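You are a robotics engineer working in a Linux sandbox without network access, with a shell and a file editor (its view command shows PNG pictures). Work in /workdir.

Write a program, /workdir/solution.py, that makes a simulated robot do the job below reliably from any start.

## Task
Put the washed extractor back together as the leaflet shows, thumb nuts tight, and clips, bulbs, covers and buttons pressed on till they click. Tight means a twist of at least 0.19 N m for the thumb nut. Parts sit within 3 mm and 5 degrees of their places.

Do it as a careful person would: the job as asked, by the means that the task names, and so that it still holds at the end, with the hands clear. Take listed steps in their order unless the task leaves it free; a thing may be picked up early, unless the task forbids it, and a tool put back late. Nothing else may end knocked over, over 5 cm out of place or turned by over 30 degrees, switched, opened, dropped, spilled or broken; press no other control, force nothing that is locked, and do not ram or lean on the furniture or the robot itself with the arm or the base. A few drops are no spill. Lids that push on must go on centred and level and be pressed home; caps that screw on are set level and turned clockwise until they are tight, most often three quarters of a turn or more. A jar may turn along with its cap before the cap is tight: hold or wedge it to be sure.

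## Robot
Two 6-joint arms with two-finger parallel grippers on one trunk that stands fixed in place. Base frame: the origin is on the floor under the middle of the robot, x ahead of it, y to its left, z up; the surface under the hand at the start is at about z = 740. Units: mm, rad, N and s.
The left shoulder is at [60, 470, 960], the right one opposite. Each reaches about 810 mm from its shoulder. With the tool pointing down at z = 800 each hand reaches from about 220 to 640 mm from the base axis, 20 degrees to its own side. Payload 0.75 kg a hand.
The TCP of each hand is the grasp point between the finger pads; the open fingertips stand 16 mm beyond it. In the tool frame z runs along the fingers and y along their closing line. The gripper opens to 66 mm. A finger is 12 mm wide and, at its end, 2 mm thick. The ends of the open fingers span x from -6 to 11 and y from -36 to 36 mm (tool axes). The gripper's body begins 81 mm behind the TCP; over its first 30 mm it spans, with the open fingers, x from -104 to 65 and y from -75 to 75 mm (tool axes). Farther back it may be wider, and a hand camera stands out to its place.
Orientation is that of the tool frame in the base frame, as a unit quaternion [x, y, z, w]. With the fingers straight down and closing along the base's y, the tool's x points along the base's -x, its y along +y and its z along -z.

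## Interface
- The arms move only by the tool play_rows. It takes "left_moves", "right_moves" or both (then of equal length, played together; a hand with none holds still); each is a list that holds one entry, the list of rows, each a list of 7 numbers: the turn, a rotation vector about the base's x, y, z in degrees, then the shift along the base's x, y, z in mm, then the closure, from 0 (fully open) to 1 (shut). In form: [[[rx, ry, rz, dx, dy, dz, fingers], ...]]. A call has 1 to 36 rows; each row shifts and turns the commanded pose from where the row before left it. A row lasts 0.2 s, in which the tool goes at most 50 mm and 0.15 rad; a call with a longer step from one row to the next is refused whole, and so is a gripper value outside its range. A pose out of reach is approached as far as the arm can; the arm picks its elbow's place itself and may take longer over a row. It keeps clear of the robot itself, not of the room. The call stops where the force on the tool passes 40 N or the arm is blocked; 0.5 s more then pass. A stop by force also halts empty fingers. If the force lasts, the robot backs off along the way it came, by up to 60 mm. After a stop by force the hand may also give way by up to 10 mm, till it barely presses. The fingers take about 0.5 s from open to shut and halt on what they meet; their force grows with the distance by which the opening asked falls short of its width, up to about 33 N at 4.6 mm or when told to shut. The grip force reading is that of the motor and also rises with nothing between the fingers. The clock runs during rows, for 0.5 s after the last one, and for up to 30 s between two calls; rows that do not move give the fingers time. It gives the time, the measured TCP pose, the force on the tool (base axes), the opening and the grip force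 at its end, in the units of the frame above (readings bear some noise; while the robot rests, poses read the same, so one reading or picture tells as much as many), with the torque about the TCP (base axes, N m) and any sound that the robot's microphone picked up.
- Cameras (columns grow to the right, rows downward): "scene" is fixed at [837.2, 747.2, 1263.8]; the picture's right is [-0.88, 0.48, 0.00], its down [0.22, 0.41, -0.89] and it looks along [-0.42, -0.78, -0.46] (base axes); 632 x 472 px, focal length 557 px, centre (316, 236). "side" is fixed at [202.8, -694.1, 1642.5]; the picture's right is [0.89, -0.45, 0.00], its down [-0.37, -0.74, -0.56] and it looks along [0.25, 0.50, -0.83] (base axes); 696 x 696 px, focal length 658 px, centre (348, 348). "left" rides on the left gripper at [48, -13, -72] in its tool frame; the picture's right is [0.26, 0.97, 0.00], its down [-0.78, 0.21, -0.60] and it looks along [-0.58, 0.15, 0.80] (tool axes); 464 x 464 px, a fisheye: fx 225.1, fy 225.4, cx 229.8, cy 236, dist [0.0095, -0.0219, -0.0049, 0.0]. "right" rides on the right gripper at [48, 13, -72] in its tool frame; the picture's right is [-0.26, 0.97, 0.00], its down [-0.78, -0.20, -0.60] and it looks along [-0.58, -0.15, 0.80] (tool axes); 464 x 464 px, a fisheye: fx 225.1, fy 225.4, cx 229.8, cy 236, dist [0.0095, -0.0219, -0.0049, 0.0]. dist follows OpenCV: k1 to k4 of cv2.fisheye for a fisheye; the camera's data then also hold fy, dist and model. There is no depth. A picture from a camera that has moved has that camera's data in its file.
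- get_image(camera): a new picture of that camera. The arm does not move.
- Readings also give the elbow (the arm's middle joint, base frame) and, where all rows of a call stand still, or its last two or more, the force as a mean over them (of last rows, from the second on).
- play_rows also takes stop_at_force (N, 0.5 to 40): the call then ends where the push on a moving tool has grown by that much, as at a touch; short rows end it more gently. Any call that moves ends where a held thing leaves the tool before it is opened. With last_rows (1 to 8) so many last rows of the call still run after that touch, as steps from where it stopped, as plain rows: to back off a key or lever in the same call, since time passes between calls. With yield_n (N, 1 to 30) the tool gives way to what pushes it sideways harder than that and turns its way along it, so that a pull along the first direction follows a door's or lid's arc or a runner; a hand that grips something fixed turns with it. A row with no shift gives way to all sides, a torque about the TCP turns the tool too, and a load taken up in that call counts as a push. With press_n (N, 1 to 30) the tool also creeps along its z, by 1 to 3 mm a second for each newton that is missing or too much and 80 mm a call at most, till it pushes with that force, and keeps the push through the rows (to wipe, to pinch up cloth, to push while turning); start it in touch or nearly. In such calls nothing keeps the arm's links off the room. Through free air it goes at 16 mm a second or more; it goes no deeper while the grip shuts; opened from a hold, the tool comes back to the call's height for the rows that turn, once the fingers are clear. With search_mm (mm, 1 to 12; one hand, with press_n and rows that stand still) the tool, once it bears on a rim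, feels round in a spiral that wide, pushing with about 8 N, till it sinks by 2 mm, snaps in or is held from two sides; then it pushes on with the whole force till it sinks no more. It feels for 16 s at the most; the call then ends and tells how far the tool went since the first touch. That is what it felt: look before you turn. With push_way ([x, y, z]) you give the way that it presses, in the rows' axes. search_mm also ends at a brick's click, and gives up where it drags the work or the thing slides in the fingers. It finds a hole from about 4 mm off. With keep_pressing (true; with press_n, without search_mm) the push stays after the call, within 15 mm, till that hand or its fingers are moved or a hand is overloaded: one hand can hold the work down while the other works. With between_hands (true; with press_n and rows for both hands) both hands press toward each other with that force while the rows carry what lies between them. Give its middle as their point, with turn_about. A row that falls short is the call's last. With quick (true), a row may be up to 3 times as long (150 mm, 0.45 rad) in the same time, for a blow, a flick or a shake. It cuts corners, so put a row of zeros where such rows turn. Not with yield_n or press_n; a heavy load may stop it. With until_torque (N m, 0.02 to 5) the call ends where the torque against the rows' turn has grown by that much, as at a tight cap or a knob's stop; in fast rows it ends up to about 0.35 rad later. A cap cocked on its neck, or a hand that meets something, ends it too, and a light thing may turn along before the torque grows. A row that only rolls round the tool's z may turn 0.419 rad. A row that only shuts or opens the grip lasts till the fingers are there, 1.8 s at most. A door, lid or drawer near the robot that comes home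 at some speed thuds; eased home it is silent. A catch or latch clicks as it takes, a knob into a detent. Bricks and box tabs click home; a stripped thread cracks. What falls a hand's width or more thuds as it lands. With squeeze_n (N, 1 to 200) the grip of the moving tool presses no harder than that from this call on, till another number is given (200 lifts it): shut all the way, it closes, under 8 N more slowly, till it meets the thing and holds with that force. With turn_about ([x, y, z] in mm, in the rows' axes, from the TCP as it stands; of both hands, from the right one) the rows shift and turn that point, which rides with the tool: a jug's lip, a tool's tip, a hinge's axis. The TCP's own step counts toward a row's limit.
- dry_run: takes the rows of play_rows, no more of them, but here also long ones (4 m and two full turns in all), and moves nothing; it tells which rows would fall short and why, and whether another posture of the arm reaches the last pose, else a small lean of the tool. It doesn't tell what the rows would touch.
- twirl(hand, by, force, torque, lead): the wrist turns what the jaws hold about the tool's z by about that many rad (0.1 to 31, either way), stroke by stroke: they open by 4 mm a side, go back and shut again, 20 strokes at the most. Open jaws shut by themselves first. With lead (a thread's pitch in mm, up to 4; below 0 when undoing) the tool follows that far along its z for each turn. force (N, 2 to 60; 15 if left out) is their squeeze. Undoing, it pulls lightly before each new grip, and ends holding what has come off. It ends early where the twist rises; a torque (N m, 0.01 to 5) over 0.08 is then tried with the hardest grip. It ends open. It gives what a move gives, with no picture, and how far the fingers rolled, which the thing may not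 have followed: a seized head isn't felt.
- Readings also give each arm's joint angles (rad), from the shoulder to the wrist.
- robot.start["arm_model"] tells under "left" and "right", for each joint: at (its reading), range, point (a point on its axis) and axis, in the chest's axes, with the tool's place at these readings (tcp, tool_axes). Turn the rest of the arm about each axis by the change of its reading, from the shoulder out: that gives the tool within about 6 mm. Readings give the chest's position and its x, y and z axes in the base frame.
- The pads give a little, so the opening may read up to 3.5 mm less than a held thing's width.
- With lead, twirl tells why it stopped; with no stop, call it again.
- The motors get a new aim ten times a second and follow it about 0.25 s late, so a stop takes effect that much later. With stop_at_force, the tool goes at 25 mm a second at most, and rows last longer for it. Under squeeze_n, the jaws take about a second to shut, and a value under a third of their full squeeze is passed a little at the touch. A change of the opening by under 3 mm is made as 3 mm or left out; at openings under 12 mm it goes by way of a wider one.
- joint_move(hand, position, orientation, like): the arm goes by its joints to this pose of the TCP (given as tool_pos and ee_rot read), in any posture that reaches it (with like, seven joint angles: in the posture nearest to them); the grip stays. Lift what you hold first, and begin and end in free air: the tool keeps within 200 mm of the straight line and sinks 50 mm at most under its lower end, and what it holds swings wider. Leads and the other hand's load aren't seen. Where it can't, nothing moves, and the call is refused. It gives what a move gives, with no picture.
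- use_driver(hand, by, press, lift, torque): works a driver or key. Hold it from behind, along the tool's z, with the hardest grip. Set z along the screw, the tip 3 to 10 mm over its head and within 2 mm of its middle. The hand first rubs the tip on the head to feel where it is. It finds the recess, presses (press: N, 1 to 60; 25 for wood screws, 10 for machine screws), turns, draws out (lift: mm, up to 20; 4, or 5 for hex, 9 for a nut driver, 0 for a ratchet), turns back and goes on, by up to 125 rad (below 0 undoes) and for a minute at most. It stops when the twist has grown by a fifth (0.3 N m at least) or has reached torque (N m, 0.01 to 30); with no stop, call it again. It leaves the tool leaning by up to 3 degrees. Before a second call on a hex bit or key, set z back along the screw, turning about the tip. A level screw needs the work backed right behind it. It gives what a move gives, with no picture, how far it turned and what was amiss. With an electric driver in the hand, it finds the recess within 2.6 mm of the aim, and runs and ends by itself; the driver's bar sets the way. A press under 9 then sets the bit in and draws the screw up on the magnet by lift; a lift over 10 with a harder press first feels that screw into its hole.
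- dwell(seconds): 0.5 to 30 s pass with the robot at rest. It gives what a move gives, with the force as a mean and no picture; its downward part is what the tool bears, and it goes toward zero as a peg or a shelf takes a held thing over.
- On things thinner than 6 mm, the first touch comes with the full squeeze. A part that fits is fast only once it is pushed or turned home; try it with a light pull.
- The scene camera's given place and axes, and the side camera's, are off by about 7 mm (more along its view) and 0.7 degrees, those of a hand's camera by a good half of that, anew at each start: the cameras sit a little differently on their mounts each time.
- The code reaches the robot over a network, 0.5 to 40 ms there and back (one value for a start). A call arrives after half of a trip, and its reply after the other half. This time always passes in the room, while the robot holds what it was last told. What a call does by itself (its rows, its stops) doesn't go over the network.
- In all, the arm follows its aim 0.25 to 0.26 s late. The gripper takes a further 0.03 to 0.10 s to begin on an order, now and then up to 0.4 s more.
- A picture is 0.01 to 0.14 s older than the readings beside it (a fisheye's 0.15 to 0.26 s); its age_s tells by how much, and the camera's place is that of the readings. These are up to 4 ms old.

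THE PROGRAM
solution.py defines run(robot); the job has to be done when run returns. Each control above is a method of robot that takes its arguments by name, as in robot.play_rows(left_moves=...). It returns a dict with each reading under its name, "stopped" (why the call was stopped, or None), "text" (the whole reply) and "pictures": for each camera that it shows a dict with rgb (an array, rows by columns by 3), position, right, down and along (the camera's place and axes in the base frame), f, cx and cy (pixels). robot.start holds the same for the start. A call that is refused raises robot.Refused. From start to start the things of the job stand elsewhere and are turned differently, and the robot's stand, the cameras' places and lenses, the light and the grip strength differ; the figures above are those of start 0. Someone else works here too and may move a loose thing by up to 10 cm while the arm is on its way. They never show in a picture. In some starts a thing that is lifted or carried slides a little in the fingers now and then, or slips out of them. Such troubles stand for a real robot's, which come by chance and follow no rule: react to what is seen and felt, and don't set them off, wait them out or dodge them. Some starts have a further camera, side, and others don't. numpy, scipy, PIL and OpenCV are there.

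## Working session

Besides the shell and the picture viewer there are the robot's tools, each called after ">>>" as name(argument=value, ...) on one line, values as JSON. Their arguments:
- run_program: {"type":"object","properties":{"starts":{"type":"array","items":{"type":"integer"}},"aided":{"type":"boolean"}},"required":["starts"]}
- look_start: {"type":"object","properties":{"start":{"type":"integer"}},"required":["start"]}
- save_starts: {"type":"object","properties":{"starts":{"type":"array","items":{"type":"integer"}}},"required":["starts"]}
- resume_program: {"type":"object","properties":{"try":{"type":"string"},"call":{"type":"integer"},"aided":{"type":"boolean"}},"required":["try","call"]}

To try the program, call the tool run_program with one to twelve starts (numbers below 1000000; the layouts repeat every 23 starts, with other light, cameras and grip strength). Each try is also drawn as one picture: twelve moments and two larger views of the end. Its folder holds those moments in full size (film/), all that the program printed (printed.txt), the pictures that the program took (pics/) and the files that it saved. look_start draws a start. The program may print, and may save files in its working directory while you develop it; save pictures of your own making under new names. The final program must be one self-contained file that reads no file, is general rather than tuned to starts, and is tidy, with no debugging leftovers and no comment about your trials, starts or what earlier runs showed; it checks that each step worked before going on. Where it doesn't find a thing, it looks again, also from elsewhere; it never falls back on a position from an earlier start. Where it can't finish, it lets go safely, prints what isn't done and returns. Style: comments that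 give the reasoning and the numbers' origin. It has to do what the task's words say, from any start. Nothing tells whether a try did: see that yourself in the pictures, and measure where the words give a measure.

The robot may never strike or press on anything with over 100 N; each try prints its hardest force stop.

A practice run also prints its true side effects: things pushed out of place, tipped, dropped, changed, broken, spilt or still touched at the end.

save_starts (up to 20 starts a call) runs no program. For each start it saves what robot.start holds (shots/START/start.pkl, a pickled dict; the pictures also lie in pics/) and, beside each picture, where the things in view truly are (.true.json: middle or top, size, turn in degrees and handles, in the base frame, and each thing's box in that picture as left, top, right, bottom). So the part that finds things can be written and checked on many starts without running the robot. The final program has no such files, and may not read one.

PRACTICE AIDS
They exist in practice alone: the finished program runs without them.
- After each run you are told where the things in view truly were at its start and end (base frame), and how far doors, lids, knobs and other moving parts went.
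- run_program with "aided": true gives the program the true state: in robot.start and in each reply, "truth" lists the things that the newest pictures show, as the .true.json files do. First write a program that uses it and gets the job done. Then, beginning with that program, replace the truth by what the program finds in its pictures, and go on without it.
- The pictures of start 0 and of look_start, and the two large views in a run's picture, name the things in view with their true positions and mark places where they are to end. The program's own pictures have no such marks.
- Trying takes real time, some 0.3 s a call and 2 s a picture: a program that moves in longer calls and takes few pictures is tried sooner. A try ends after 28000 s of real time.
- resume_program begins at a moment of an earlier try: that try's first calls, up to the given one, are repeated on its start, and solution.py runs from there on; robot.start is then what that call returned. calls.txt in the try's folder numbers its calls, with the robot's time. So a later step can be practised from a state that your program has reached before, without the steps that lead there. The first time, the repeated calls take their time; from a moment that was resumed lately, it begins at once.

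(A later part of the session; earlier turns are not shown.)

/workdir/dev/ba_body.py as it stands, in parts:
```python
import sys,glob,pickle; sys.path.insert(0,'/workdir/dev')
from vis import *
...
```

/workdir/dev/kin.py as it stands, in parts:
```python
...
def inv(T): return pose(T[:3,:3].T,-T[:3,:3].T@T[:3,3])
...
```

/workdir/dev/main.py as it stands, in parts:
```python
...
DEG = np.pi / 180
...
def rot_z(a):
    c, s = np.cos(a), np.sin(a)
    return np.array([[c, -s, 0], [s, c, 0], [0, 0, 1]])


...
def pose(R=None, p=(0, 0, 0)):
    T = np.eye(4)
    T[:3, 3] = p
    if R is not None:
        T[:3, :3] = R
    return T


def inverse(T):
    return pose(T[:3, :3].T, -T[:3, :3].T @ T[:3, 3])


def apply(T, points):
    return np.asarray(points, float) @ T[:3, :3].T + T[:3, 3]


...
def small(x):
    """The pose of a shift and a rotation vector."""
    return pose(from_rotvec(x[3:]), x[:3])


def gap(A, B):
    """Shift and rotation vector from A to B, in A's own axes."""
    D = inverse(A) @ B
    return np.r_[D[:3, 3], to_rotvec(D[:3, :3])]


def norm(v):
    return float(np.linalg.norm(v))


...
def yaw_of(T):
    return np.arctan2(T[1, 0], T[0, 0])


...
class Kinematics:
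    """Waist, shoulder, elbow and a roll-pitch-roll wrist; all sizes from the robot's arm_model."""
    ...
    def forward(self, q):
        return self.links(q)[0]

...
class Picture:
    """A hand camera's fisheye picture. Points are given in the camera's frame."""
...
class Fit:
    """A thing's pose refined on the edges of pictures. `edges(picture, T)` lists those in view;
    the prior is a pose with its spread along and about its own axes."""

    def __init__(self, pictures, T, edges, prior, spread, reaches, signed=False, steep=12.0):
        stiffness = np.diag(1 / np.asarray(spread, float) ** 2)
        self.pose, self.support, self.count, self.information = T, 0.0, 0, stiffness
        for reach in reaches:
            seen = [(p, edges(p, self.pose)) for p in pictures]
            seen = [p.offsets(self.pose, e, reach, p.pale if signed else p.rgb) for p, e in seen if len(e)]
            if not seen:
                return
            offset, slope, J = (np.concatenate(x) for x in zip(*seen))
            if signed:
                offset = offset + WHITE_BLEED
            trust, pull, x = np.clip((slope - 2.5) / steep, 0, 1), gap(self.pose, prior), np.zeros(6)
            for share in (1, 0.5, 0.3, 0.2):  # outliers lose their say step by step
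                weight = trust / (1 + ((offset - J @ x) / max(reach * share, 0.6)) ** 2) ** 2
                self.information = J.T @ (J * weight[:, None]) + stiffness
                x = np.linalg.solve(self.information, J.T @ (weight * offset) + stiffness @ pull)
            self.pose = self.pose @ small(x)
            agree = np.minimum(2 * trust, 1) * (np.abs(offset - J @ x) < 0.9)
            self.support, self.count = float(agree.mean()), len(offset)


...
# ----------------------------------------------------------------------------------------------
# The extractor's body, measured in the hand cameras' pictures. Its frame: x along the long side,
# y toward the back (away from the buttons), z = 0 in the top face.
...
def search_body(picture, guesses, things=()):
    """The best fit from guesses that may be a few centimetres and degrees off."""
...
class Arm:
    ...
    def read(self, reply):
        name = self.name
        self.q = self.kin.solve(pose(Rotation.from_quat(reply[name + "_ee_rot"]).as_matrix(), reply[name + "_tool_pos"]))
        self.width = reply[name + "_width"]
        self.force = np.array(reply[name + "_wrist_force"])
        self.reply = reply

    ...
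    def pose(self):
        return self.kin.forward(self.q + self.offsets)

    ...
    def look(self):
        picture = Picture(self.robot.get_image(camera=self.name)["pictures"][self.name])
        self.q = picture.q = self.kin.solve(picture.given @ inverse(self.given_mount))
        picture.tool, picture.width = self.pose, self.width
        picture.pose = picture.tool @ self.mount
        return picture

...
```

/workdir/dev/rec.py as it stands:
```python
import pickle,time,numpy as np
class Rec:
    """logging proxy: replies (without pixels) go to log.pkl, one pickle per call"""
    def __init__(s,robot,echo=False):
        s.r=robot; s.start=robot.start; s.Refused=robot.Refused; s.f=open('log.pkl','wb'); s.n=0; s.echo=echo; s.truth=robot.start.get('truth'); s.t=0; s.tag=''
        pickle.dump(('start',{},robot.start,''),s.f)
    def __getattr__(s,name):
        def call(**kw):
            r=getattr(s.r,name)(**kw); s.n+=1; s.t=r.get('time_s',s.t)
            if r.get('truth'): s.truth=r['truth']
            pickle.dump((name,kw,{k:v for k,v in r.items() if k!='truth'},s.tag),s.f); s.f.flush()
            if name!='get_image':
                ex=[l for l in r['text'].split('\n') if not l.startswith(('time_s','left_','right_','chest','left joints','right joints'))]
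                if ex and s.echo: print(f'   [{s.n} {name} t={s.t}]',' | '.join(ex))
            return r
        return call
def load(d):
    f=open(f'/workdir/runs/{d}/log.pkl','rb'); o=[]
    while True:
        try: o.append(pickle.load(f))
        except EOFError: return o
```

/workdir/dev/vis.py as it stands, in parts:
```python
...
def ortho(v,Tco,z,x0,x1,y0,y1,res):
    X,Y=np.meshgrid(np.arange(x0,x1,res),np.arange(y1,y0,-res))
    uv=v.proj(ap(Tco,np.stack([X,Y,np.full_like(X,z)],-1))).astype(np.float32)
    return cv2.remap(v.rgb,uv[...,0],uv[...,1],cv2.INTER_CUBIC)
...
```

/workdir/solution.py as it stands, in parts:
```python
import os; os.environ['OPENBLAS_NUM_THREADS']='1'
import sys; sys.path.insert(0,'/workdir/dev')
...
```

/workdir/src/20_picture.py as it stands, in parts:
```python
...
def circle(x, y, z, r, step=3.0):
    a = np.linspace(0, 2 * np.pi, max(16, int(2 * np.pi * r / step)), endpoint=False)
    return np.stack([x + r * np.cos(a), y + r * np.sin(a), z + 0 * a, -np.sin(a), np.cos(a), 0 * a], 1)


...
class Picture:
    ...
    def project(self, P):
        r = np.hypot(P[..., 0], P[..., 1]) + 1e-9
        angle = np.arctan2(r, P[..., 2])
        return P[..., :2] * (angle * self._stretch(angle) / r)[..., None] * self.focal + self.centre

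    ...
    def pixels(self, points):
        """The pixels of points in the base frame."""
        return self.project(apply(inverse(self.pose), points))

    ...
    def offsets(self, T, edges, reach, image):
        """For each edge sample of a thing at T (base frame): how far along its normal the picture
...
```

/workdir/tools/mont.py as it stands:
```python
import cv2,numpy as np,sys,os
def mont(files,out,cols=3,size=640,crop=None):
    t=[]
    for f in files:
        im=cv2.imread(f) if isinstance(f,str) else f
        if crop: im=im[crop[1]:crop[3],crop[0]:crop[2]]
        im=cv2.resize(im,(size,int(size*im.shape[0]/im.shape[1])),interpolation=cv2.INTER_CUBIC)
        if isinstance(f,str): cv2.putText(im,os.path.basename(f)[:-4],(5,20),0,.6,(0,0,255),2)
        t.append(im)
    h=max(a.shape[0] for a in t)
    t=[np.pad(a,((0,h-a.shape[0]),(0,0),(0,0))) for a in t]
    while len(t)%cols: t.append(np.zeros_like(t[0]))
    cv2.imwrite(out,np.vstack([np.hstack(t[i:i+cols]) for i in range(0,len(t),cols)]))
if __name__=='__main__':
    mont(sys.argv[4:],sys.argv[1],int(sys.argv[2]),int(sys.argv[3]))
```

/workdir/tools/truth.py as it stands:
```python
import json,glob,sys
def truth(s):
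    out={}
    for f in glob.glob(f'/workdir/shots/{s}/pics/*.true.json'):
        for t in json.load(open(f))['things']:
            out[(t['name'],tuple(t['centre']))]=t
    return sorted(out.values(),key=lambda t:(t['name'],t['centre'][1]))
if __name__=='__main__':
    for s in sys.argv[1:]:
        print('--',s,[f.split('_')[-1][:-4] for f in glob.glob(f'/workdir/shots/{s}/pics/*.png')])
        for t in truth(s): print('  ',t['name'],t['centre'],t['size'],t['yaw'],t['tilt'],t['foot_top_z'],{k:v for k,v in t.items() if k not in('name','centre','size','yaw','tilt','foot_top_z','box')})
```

```bash
cd /workdir; cat > dev/calib.py <<'E'
import os; os.environ['OPENBLAS_NUM_THREADS']='1'
import sys,pickle,time; sys.path.insert(0,'/workdir/dev'); sys.path.insert(0,'/workdir/tools')
from main import *
from rec import load
from scipy.optimize import least_squares
np.set_printoptions(precision=2,suppress=True,linewidth=200)
def dark(p):
    g=cv2.GaussianBlur(p.rgb.max(2),(0,0),1.5); m=(g<62).astype(np.uint8)
    m=cv2.morphologyEx(m,cv2.MORPH_OPEN,np.ones((3,3)))
    n,l,st,_=cv2.connectedComponentsWithStats(m); big=np.isin(l,[i for i in range(1,n) if st[i,4]>3000])
    p.free&=1-cv2.dilate(big.astype(np.uint8),np.ones((7,7)))
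class Fake:
    def __init__(s,st): s.start=st
def replay(run):
    L=load(run); st=L[0][2]; arms={h:Arm(Fake(st),h) for h in('left','right')}; pics=[]
    for n,kw,rep,t in L[1:]:
        if n=='get_image':
            h=kw['camera']
            if h in arms:
                a=arms[h]; p=Picture(rep['pictures'][h]); p.q=a.kin.solve(p.given@inverse(a.given_mount)); p.width=a.width; p.arm=a; p.tag=t; p.qr=a.q; pics.append(p)
        else:
            for a in arms.values(): a.read(rep)
    return st,arms,pics
def solve(arms,views,B):
    A=list(arms.values())
    def setp(x):
        for i,a in enumerate(A): a.offsets=x[12*i:12*i+6]*DEG; a.mount=a.given_mount@small(x[12*i+6:12*i+12]*[1,1,1,DEG,DEG,DEG])
        return pose(rot_z(yaw_of(B)+x[27]*DEG),[*(B[:2,3]+x[24:26]),792.3+x[26]])
    def res(x,raw=False):
        b=setp(x); r=[gap(inverse(M),inverse(b)@p.arm.kin.forward(p.q+p.arm.offsets)@p.arm.mount)/([.6]*3+[.15*DEG]*3) for p,M in views]
        if raw: return np.array(r)*([.6]*3+[.15]*3)
        return np.r_[np.ravel(r),x/np.r_[[1,1,1,2.5,2.5,2.5,4,4,4,.4,.4,.4]*2,50,50,2,10]]
    o=least_squares(res,np.zeros(28),loss='soft_l1',f_scale=2); r=res(o.x,True)
    return setp(o.x),o.x,r,np.sqrt(np.diag(np.linalg.inv(o.jac.T@o.jac)))
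if __name__=='__main__':
  for run in('005_start10','005_start3'):
    st,arms,pics=replay(run); b=[t for t in st['truth'] if 'extractor' in t['name']][0]; B=pose(rot_z(b['yaw']*DEG),[*b['centre'][:2],792.3]); views=[]
    for p in pics:
        if p.tag=='cal':
            dark(p); f=search_body(p,[B]); print(f'{f.support:.2f}/{f.count}',end=' ')
            if f.support>.7: views.append((p,inverse(p.pose)@f.pose))
    t=time.time(); B,x,r,sd=solve(arms,views,B); print('\n',b['centre'],b['yaw'],B[:3,3],yaw_of(B)/DEG,time.time()-t); print(x[:24].reshape(2,12)); print(sd[:24].reshape(2,12)); print(np.sqrt((r**2).mean(0)))
    for a in arms.values(): print(a.given_mount[:3,3],a.mount[:3,3])
    pickle.dump((B,{h:(a.offsets,a.mount) for h,a in arms.items()}),open(f'runs/{run}/cal.pkl','wb'))
E
python3 dev/calib.py
```

```text
0.98/465 0.99/507 0.93/493 0.98/614 1.00/433 0.98/619 1.00/246 0.97/642 0.98/503 0.91/441 0.97/432 0.99/369 0.99/463 1.00/438 0.98/610 0.92/248 
 [519.0, -36.0, 773.0] -90.0 [518.64 -33.48 791.09] -89.31107002678793 0.4142444133758545
[[-0.92  0.19 -0.2   1.36  1.4   1.5  -0.43 -0.14  5.37 -0.09  0.31  0.18]
 [ 0.16 -0.16  0.24  0.08 -0.95 -1.45 -3.68  0.58 -3.1  -0.48 -0.24 -0.19]]
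[[0.09 0.17 0.24 0.11 0.19 0.44 0.71 1.25 0.75 0.11 0.26 0.34]
 [0.09 0.16 0.2  0.08 0.13 0.43 0.54 0.91 0.55 0.08 0.26 0.33]]
[0.47 0.54 0.44 0.1  0.11 0.06]
[ 48.19 -12.58 -72.51] [ 45.09 -12.2  -68.13]
[ 49.08  13.06 -71.69] [ 51.36   9.85 -74.52]
0.99/426 1.00/519 0.94/503 0.94/474 0.96/570 0.99/431 0.98/385 0.95/594 0.99/566 0.97/502 1.00/504 0.92/383 0.94/443 0.99/394 0.98/508 0.99/424 
 [465.0, -79.0, 773.0] -90.0 [467.89 -75.63 789.72] -89.4079192787605 0.44341444969177246
[[ 1.19  0.49 -0.48 -3.9  -0.2   1.31 -1.92  0.93 -1.28  0.08  0.05  0.02]
 [ 0.72  0.16 -0.16 -1.04 -1.57 -1.25 -1.97 -4.45 -6.86 -0.3   0.07  0.04]]
[[0.12 0.23 0.29 0.11 0.19 0.43 0.69 1.2  0.72 0.11 0.25 0.32]
 [0.11 0.22 0.27 0.09 0.13 0.42 0.59 0.99 0.62 0.09 0.25 0.32]]
[0.42 0.34 0.36 0.09 0.09 0.09]
[ 48.55 -12.42 -73.09] [ 48.07 -14.28 -74.68]
[ 48.85  12.57 -70.88] [ 56.76  12.63 -73.73]
```

```bash
cd /workdir; cat > /tmp/a.py <<'E'
import sys; sys.path.insert(0,'/workdir/dev')
from calib import *
from mont import mont
ims=[]
for run in('005_start10','005_start3'):
    st,arms,pics=replay(run); B,c=pickle.load(open(f'runs/{run}/cal.pkl','rb'))
    for h in('left','right'):
        ps=[p for p in pics if p.tag.startswith('finger') and p.arm.name==h]
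        for p in (ps[0],ps[5]):
            p.pose=c[h][1]; k=4; x0,y0=120,160
            im=(255*(p.rgb/255.)**.5).astype(np.uint8)[y0:y0+110,x0:x0+230,::-1]; im=cv2.resize(im,None,fx=k,fy=k,interpolation=cv2.INTER_CUBIC)
            for s in(-1,1):
                for x,z,col in((6,16,(0,0,255)),(-6,16,(255,0,0)),(6,0,(0,200,255)),(-6,0,(0,255,0)),(6,-16,(0,200,255)),(-6,-16,(0,255,0))):
                    u=(p.pixels(np.array([x,s*p.width/2,z]))-[x0,y0]+.5)*k; cv2.circle(im,tuple(u.astype(int)),3,col,-1)
            ims.append(im)
mont(ims,'v/m1.png',2,920)
E
python3 /tmp/a.py
```

```text
(no output)
```

View /workdir/v/m1.png

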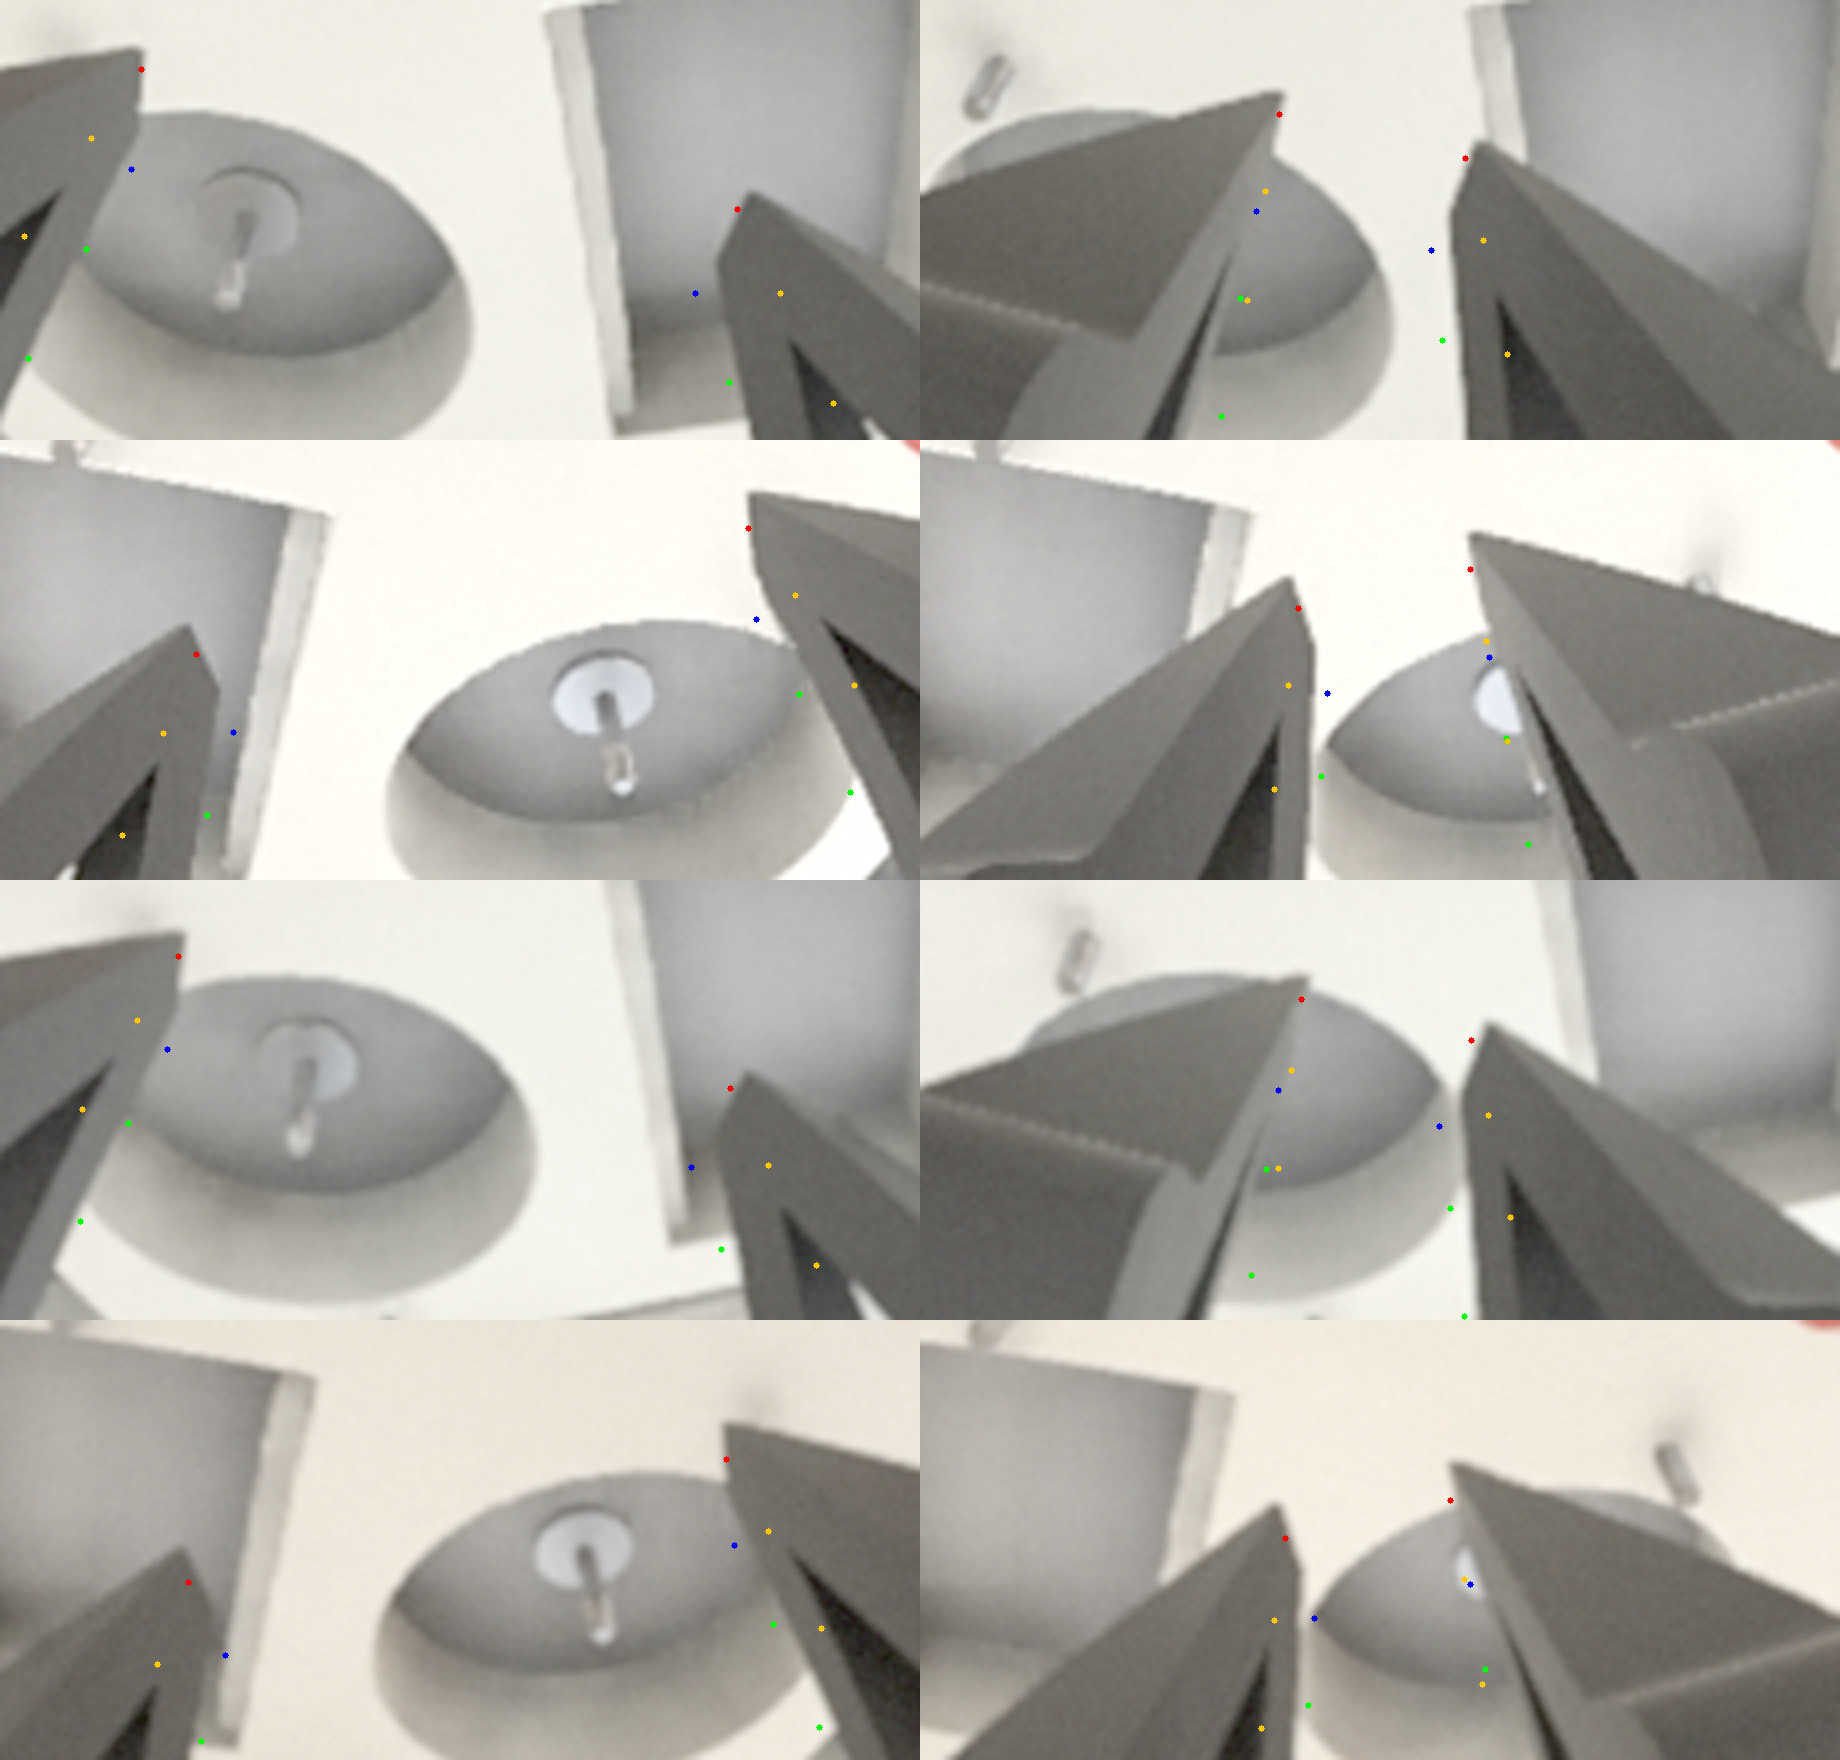

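```bash
cd /workdir; cat > /tmp/f.py <<'E'
import sys; sys.path.insert(0,'/workdir/dev')
from calib import *
from mont import mont
sets=[]
for run in('005_start10','005_start3'):
    st,arms,pics=replay(run); B,c=pickle.load(open(f'runs/{run}/cal.pkl','rb'))
    for h in('left','right'):
        ps=[p for p in pics if p.tag.startswith('finger') and p.arm.name==h][:6]
        sets.append(dict(ps=ps,m0=c[h][1],m=c[h][1].copy())); del pics[:0]
# corners: A (-x tip, inner), Bc (+x tip, inner), C (-x base inner), D(+x tip outer), E(+x base outer)
par=np.array([-1.,9,16,0, -11,2, 1., 20,22])
def model(a,w):
    x0,x1,z,y0,xb,yb,t,xc,yc=a; out=[]
    def seg(p,q,n,lo,hi):
        p,q=np.array(p),np.array(q); s=np.linspace(lo,hi,n)[:,None]; return np.hstack([p+s*(q-p),np.tile((q-p)/norm(q-p),(n,1))])
    E=np.vstack([seg((x0,y0,z),(x1,y0,z),8,.15,.85),seg((xb,yb,-40),(x0,y0,z),16,.3,.97),seg((x1,y0+t,z),(xc,yc,-30),12,.05,.6)])
    E=E+[0,w/2,0,0,0,0]
    return np.vstack([E,E*[1,-1,1,1,-1,1]])
for reach in(6,5,4,3,3,2,2,2):
    N=len(par)+6*len(sets); H=np.zeros((N,N)); g=np.zeros(N); rs=[]
    for i,S in enumerate(sets):
        for p in S['ps']:
            p.pose=S['m']; E=model(par,p.width); off,sl,J=p.offsets(np.eye(4),E,reach,p.rgb)
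            A=np.zeros((len(E),N)); A[:,len(par)+6*i:len(par)+6*i+6]=J
            for k in range(len(par)):
                d=(model(par+.01*np.eye(len(par))[k],p.width)-E)[:,:3]*100; A[:,k]=(d*J[:,:3]).sum(1)
            w=np.clip((sl-5)/20,0,1)/(1+(off/(reach*.4))**2)**2; H+=A.T@(A*w[:,None])*2; g+=A.T@(w*off)*2; rs.append(np.sqrt((w*off**2).sum()/w.sum()))
        s=slice(len(par)+6*i,len(par)+6*i+6); K=np.diag(1/np.array([.7]*3+[.3*DEG]*3)**2); H[s,s]+=K; g[s]+=K@gap(inverse(S['m']),inverse(S['m0']))
    H[:len(par),:len(par)]+=np.eye(len(par))*.02; H[2,2]+=1e3; g[2]+=1e3*(16-par[2]); H[6,6]+=10
    x=np.linalg.solve(H,g); par+=x[:len(par)]
    for i,S in enumerate(sets): S['m']=inverse(inverse(S['m'])@small(x[len(par)+6*i:len(par)+6*i+6]))
    print(par,np.mean(rs).round(2))
for S in sets: print(S['m0'][:3,3],S['m'][:3,3],gap(S['m0'],S['m'])[3:]/DEG)
pickle.dump([S['m'] for S in sets],open('/tmp/mounts.pkl','wb'))
ims=[]
for S in sets[:2]:
    for p in S['ps'][::5]:
        k=3; x0,y0=80,160; p.pose=S['m']
        im=(255*(p.rgb/255.)**.5).astype(np.uint8)[y0:y0+160,x0:x0+300,::-1]; im=cv2.resize(im,None,fx=k,fy=k,interpolation=cv2.INTER_CUBIC)
        for u in (p.pixels(model(par,p.width)[:,:3])-[x0,y0]+.5)*k: cv2.circle(im,tuple(u.astype(int)),1,(0,0,255),-1)
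        ims.append(im)
mont(ims,'v/m1.png',2,900)
E
python3 /tmp/f.py
```

```text
[ -1.03   9.01  16.01   0.09 -18.05   4.54   1.29  16.93  27.89] 1.25
[ -0.93   9.02  16.01   0.06 -21.     5.67   1.56  17.19  25.36] 0.55
[ -0.91   8.95  16.01   0.06 -21.29   5.81   1.83  18.01  22.76] 0.3
[ -0.86   8.95  16.01   0.04 -21.26   5.79   1.92  18.11  22.62] 0.21
[ -0.85   8.93  16.01   0.04 -21.26   5.79   1.97  18.13  22.59] 0.21
[ -0.81   8.96  16.01   0.02 -21.24   5.77   1.99  18.16  22.57] 0.18
[ -0.8    8.96  16.01   0.02 -21.22   5.77   2.    18.17  22.56] 0.18
[ -0.8    8.96  16.01   0.02 -21.22   5.77   2.    18.17  22.56] 0.18
[ 45.09 -12.2  -68.13] [ 45.84 -12.59 -68.09] [-0.07 -0.05  0.43]
[ 51.36   9.85 -74.52] [ 50.81   9.76 -75.74] [-0.03 -0.13  0.09]
[ 48.07 -14.28 -74.68] [ 48.17 -15.   -74.5 ] [0.02 0.03 0.09]
[ 56.76  12.63 -73.73] [ 56.54  11.85 -76.19] [ 0.06  0.26 -0.26]
```

View /workdir/v/m1.png

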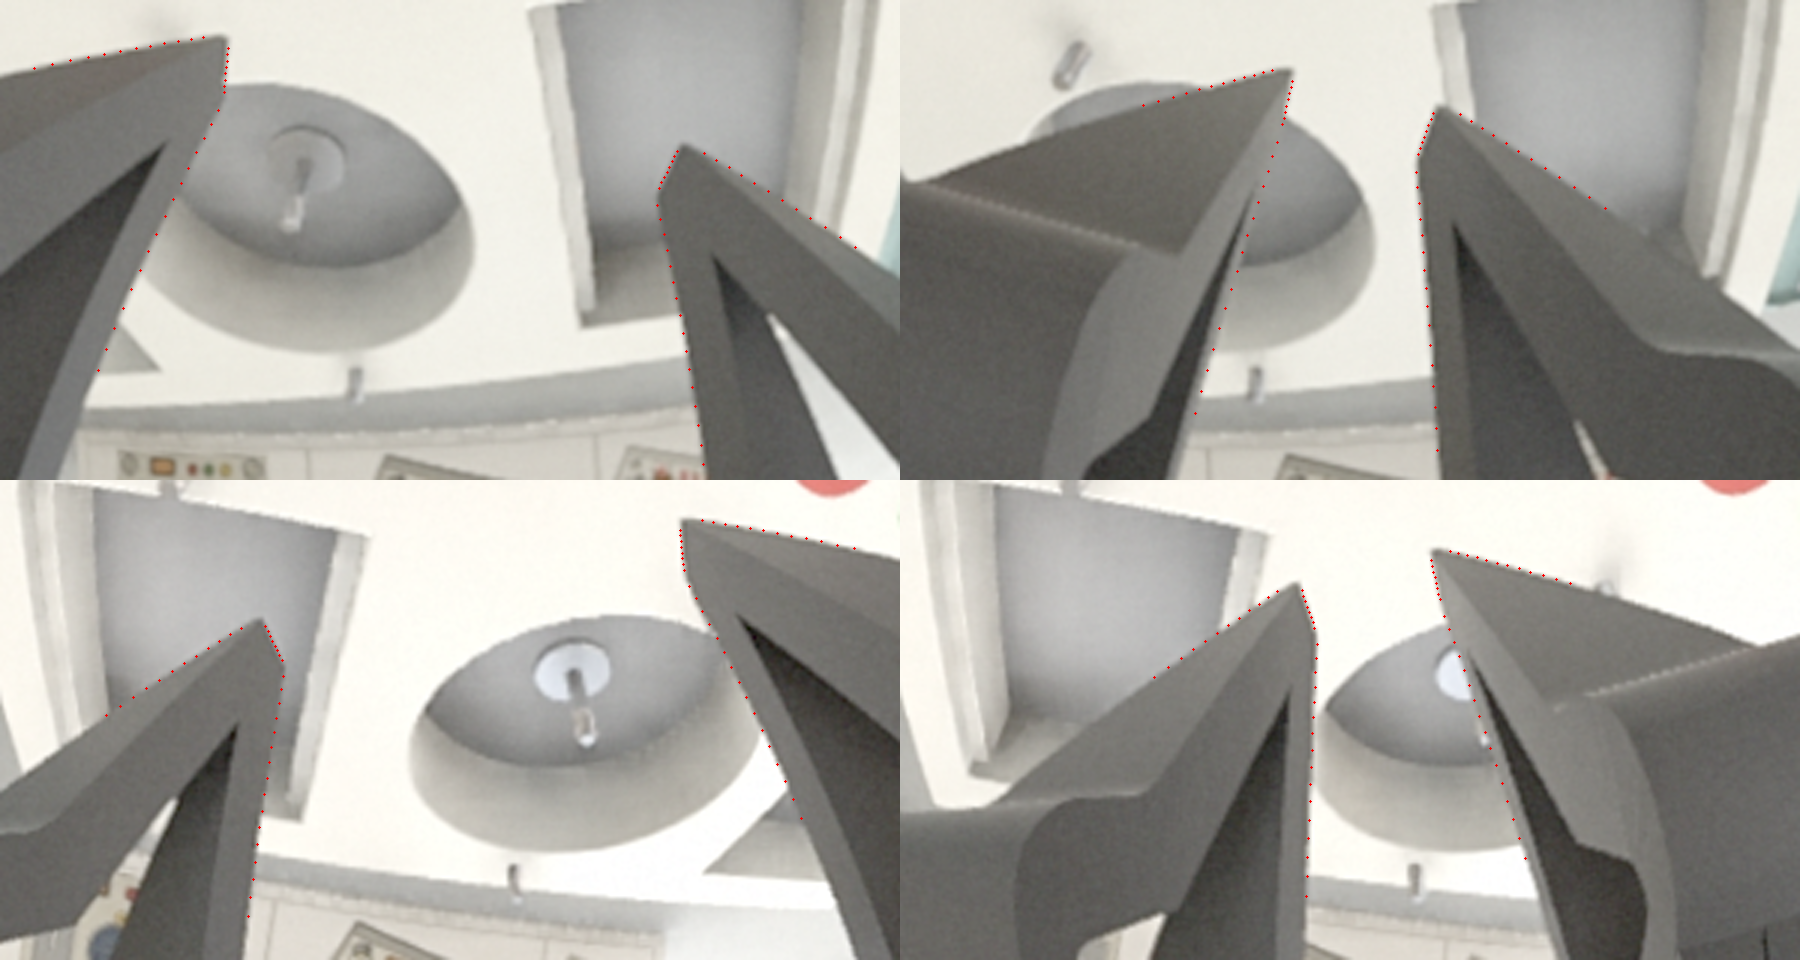

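```bash
cd /workdir; cat > /tmp/f2.py <<'E'
import sys; sys.path.insert(0,'/workdir/dev')
from calib import *
from mont import mont
M=pickle.load(open('/tmp/mounts.pkl','rb')); ps=[]
st,arms,pics=replay('005_start10')
for i,h in enumerate(('left','right')):
    for p in [p for p in pics if p.tag.startswith('finger') and p.arm.name==h][:9:2]:
        p.pose=M[i]; g=cv2.GaussianBlur(p.rgb.max(2),(0,0),.7); p.d=((g<50)&(p.free>0)).astype(np.uint8); p.d[420:]=0
        n,l,s,_=cv2.connectedComponentsWithStats(cv2.morphologyEx(p.d,cv2.MORPH_OPEN,np.ones((3,3)))); p.d=np.isin(l,[k for k in range(1,n) if s[k,4]>4000]); p.ok=p.free.copy()>0; p.ok[420:]=0; ps.append(p)
def hulls(a):
    tip=[(-0.8,0,16),(9,0,16),(9,2,16),(-0.8,2,16)]
    blade=tip+[(-21.2,5.8,-40),(18.2,22.6,-30),(a[0],4.7,-30),(a[1],a[2],a[3]),(a[4],a[5],a[6])]
    kn=[(x,y,z) for y in(a[7],a[8]) for x,z in((a[9],a[10]),(a[11],a[12]),(a[13],a[14]),(a[15],a[16]))]+[(a[17],a[7],a[18])]
    return [np.array(blade),np.array(kn)]
def mask(p,a):
    m=np.zeros(p.pale.shape,np.uint8)
    for s in(-1,1):
        for H in hulls(a):
            P=(H+[0,p.width/2,0])*[1,s,1]; t=np.linspace(0,1,5)[:,None,None,None]
            C=apply(inverse(p.pose),P); h=cv2.convexHull((C[:,:2]/np.maximum(C[:,2:],1)).astype(np.float32),returnPoints=False)[:,0]; C=C[h]
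            t=np.linspace(0,1,6,endpoint=False)[None,:,None]; Q=(C[:,None]*(1-t)+np.roll(C,-1,0)[:,None]*t).reshape(-1,3)
            cv2.fillPoly(m,[np.round(p.project(Q)*8).astype(np.int32)],1,shift=3)
    return m>0
def cost(a): 
    c=0
    for p in ps:
        m=mask(p,a); c+=12*(p.d&~m).sum()+(m&~p.d&p.ok).sum()
    return c/len(ps)+((a-a0)**2).sum()*.3
a0=np.array([18,-28,8,-58,10,30,-50, 6,28, 20,-32,27,-40,28,-52,10,-75,-25,-65.]); a=a0.copy(); c=cost(a); rng=np.random.default_rng(0)
for it in range(4000):
    b=a+rng.normal(0,1,len(a))*(rng.random(len(a))<.15)*rng.choice([.5,1.5,4]); d=cost(b)
    if d<c: a,c=b,d
print(c,a.round(0)); a=a.round(0); ims=[]
for p in ps[::2]+ps[-1:]:
    im=(255*(p.rgb/255.)**.5).astype(np.uint8)[...,::-1].copy(); cv2.drawContours(im,cv2.findContours(mask(p,a).astype(np.uint8),cv2.RETR_LIST,1)[0],-1,(0,0,255),1); ims.append(im[140:])
mont(ims,'v/m1.png',3,464); print([h.tolist() for h in hulls(a)])
E
time python3 /tmp/f2.py
```

```text
15777.63833220309 [ 18. -29.  10. -64.  14.  28. -52.   6.  28.  20. -37.  25. -43.  27. -49.  15. -78. -27. -75.]
[[[-0.8, 0.0, 16.0], [9.0, 0.0, 16.0], [9.0, 2.0, 16.0], [-0.8, 2.0, 16.0], [-21.2, 5.8, -40.0], [18.2, 22.6, -30.0], [18.0, 4.7, -30.0], [-29.0, 10.0, -64.0], [14.0, 28.0, -52.0]], [[20.0, 6.0, -37.0], [25.0, 6.0, -43.0], [27.0, 6.0, -49.0], [15.0, 6.0, -78.0], [20.0, 28.0, -37.0], [25.0, 28.0, -43.0], [27.0, 28.0, -49.0], [15.0, 28.0, -78.0], [-27.0, 6.0, -75.0]]]
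real	0m16.792s
user	0m16.502s
sys	0m0.284s
```

View /workdir/v/m1.png

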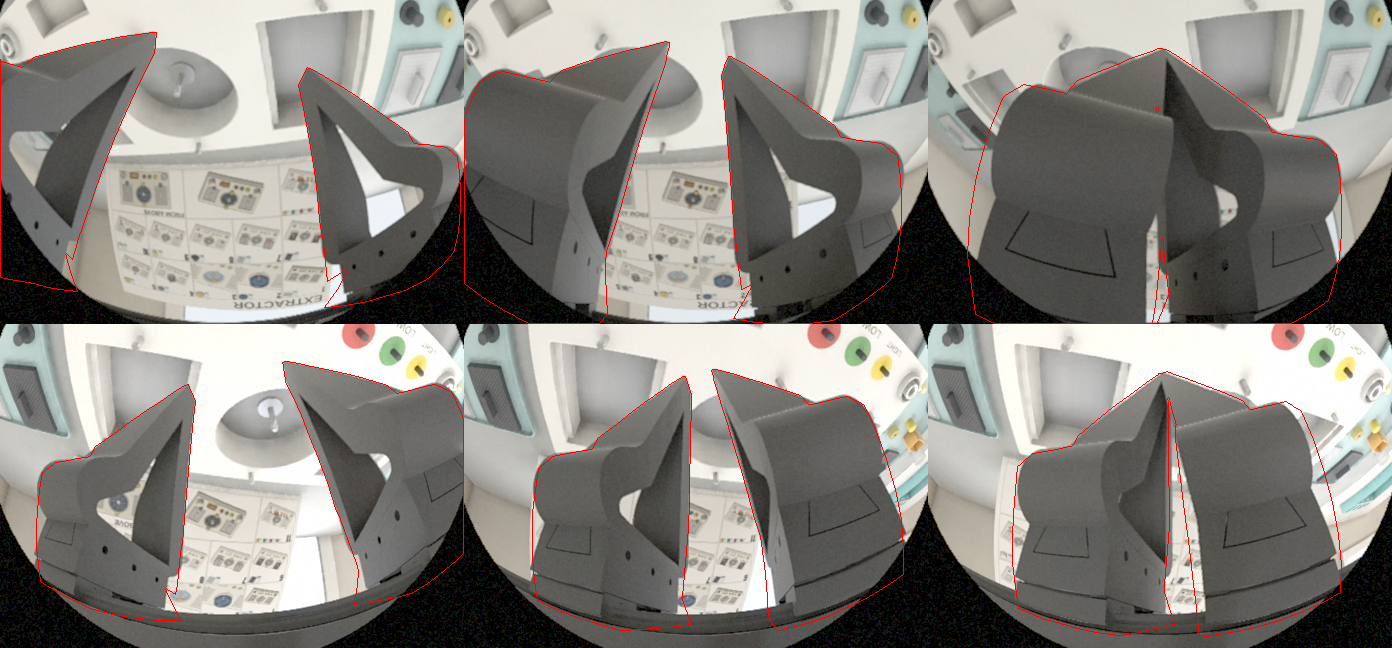

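```bash
cd /workdir
cat > /tmp/a.py <<'E'
import sys,glob; sys.path.insert(0,'/workdir/dev'); sys.path.insert(0,'/workdir/tools')
from vis import *
from truth import truth
from mont import mont
ims=[]
for s in range(23):
    f=f'shots/{s}/pics/000_side.png'
    import os
    if not os.path.exists(f): f=f.replace('side','scene')
    v=load(f); im=ortho(v,inv(v.T),740,200,1000,-700,700,3.)[...,::-1].copy()
    b=[t for t in truth(s) if 'extractor' in t['name']][0]['centre']
    for x in range(200,1000,100):
        for y in range(-700,700,100): cv2.circle(im,(int((x-200)/3),int((700-y)/3)),1,(0,0,255),-1)
    cv2.drawMarker(im,(int((b[0]-200)/3),int((700-b[1])/3)),(255,0,255)); cv2.putText(im,str(s),(5,20),0,.7,(0,0,255),2)
    ims.append(im)
mont(ims,'v/m1.png',8,240)
E
python3 /tmp/a.py
```

```text
(no output)
```

View /workdir/v/m1.png

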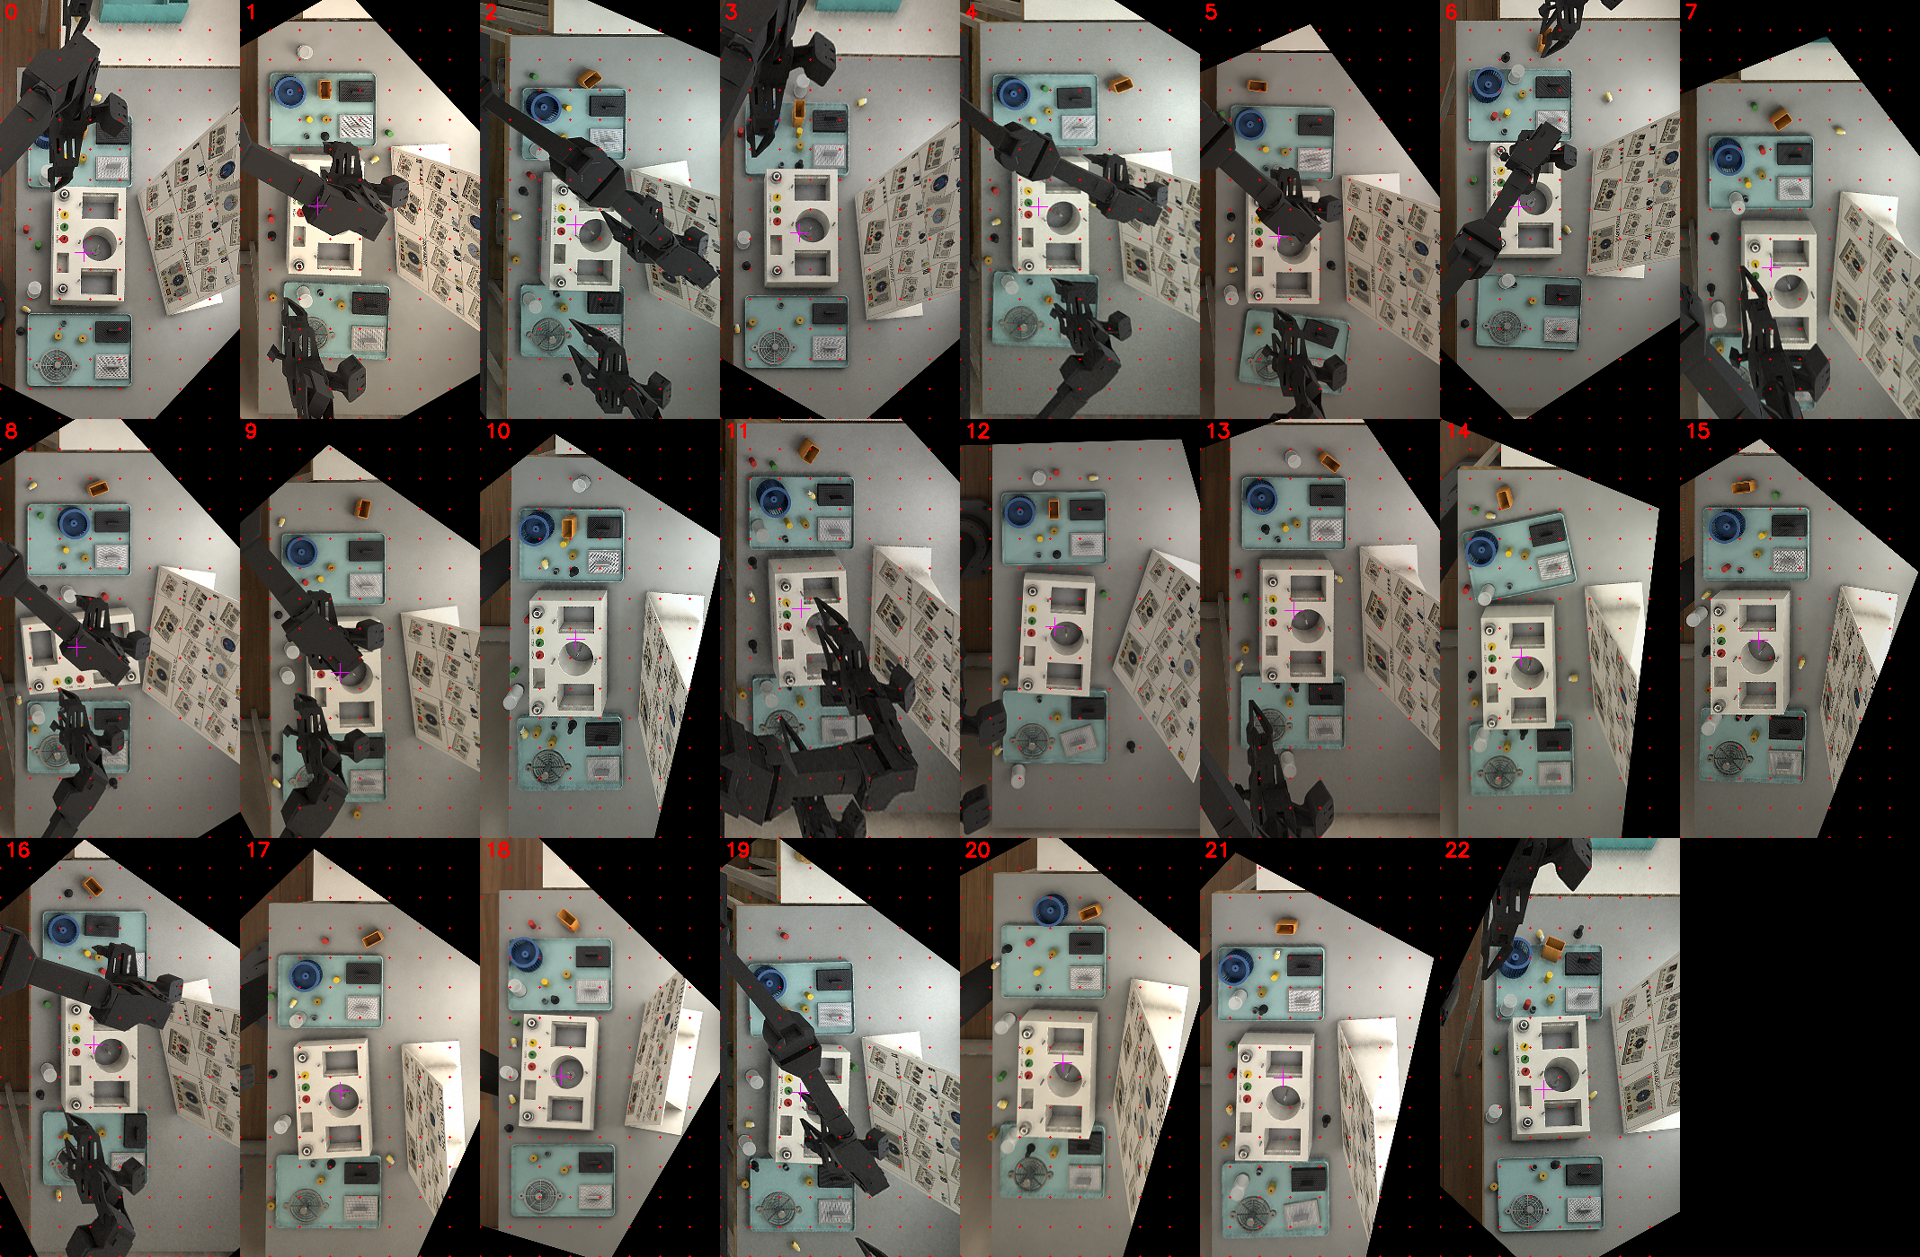

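```bash
cd /workdir
cat > /tmp/a.py <<'E'
import pickle,numpy as np
np.set_printoptions(precision=2,suppress=True,linewidth=200)
o=pickle.load(open('runs/006_start26/out.pkl','rb'))[70:]
for j in(0,1,2,4):
    print(j,np.array([np.degrees(e[2][j]-e[1][j]) for e in o if e[0]==f'j{j}']))
import sys; sys.path.insert(0,'dev'); from main import *
st=pickle.load(open('shots/0/start.pkl','rb')); k=Kinematics(st['arm_model']['right'],np.array([0,0,960])); print(k.limits/DEG,k.bend/DEG,k.sense)
print([pickle.load(open(f'shots/{s}/start.pkl','rb'))['chest position'] for s in range(0,23,4)])
print([(s,np.round(pickle.load(open(f'shots/{s}/start.pkl','rb'))['left_tool_pos']).astype(int).tolist(),np.round(pickle.load(open(f'shots/{s}/start.pkl','rb'))['right_tool_pos']).astype(int).tolist()) for s in range(0,23,2)])
E
python3 /tmp/a.py
```

```text
0 [-0.62 -0.67 -0.66 -0.64 -0.59 -0.37 -0.2  -0.14 -0.13 -0.06 -0.06 -0.05 -0.2  -0.44 -0.64 -0.63]
1 [-0.7  -0.88 -0.9  -0.77 -0.67 -0.26  0.36  0.93  1.07  1.2   1.07  1.33  1.46  0.84  0.31 -0.26]
2 [1.07 0.7  0.94 0.6  0.76 1.18 0.93 1.23 0.91 1.04 0.85 0.65 0.75 0.43 1.09 0.94]
4 [ 0.04 -0.13 -0.16 -0.31  0.12  0.38 -0.09  0.01  0.44  0.55  0.46  0.15  0.29  0.14 -0.01 -0.29]
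[[-175.  175.]
 [-104.   70.]
 [   2.  178.]
 [-175.  175.]
 [-105.  126.]
 [-175.  175.]] 11.221567489265635 1.0
[[-0.1, 0.1, 959.9], [0.0, -0.1, 960.0], [0.1, 0.0, 960.1], [0.1, -0.0, 960.0], [0.3, -0.1, 960.1], [-0.1, -0.1, 960.2]]
[(0, [360, 212, 1015], [329, -128, 1015]), (2, [357, 218, 1049], [265, -115, 1063]), (4, [420, 286, 1041], [346, -64, 1023]), (6, [406, 299, 1047], [350, -21, 966]), (8, [342, 241, 1092], [341, -86, 968]), (10, [316, 158, 1040], [343, -78, 967]), (12, [305, 180, 1096], [284, -46, 1046]), (14, [260, 130, 1089], [329, -130, 1044]), (16, [385, 364, 1019], [345, -69, 967]), (18, [310, 172, 1088], [329, -128, 1010]), (20, [396, 304, 1010], [340, -92, 1036]), (22, [326, 137, 989], [259, -128, 1086])]
```

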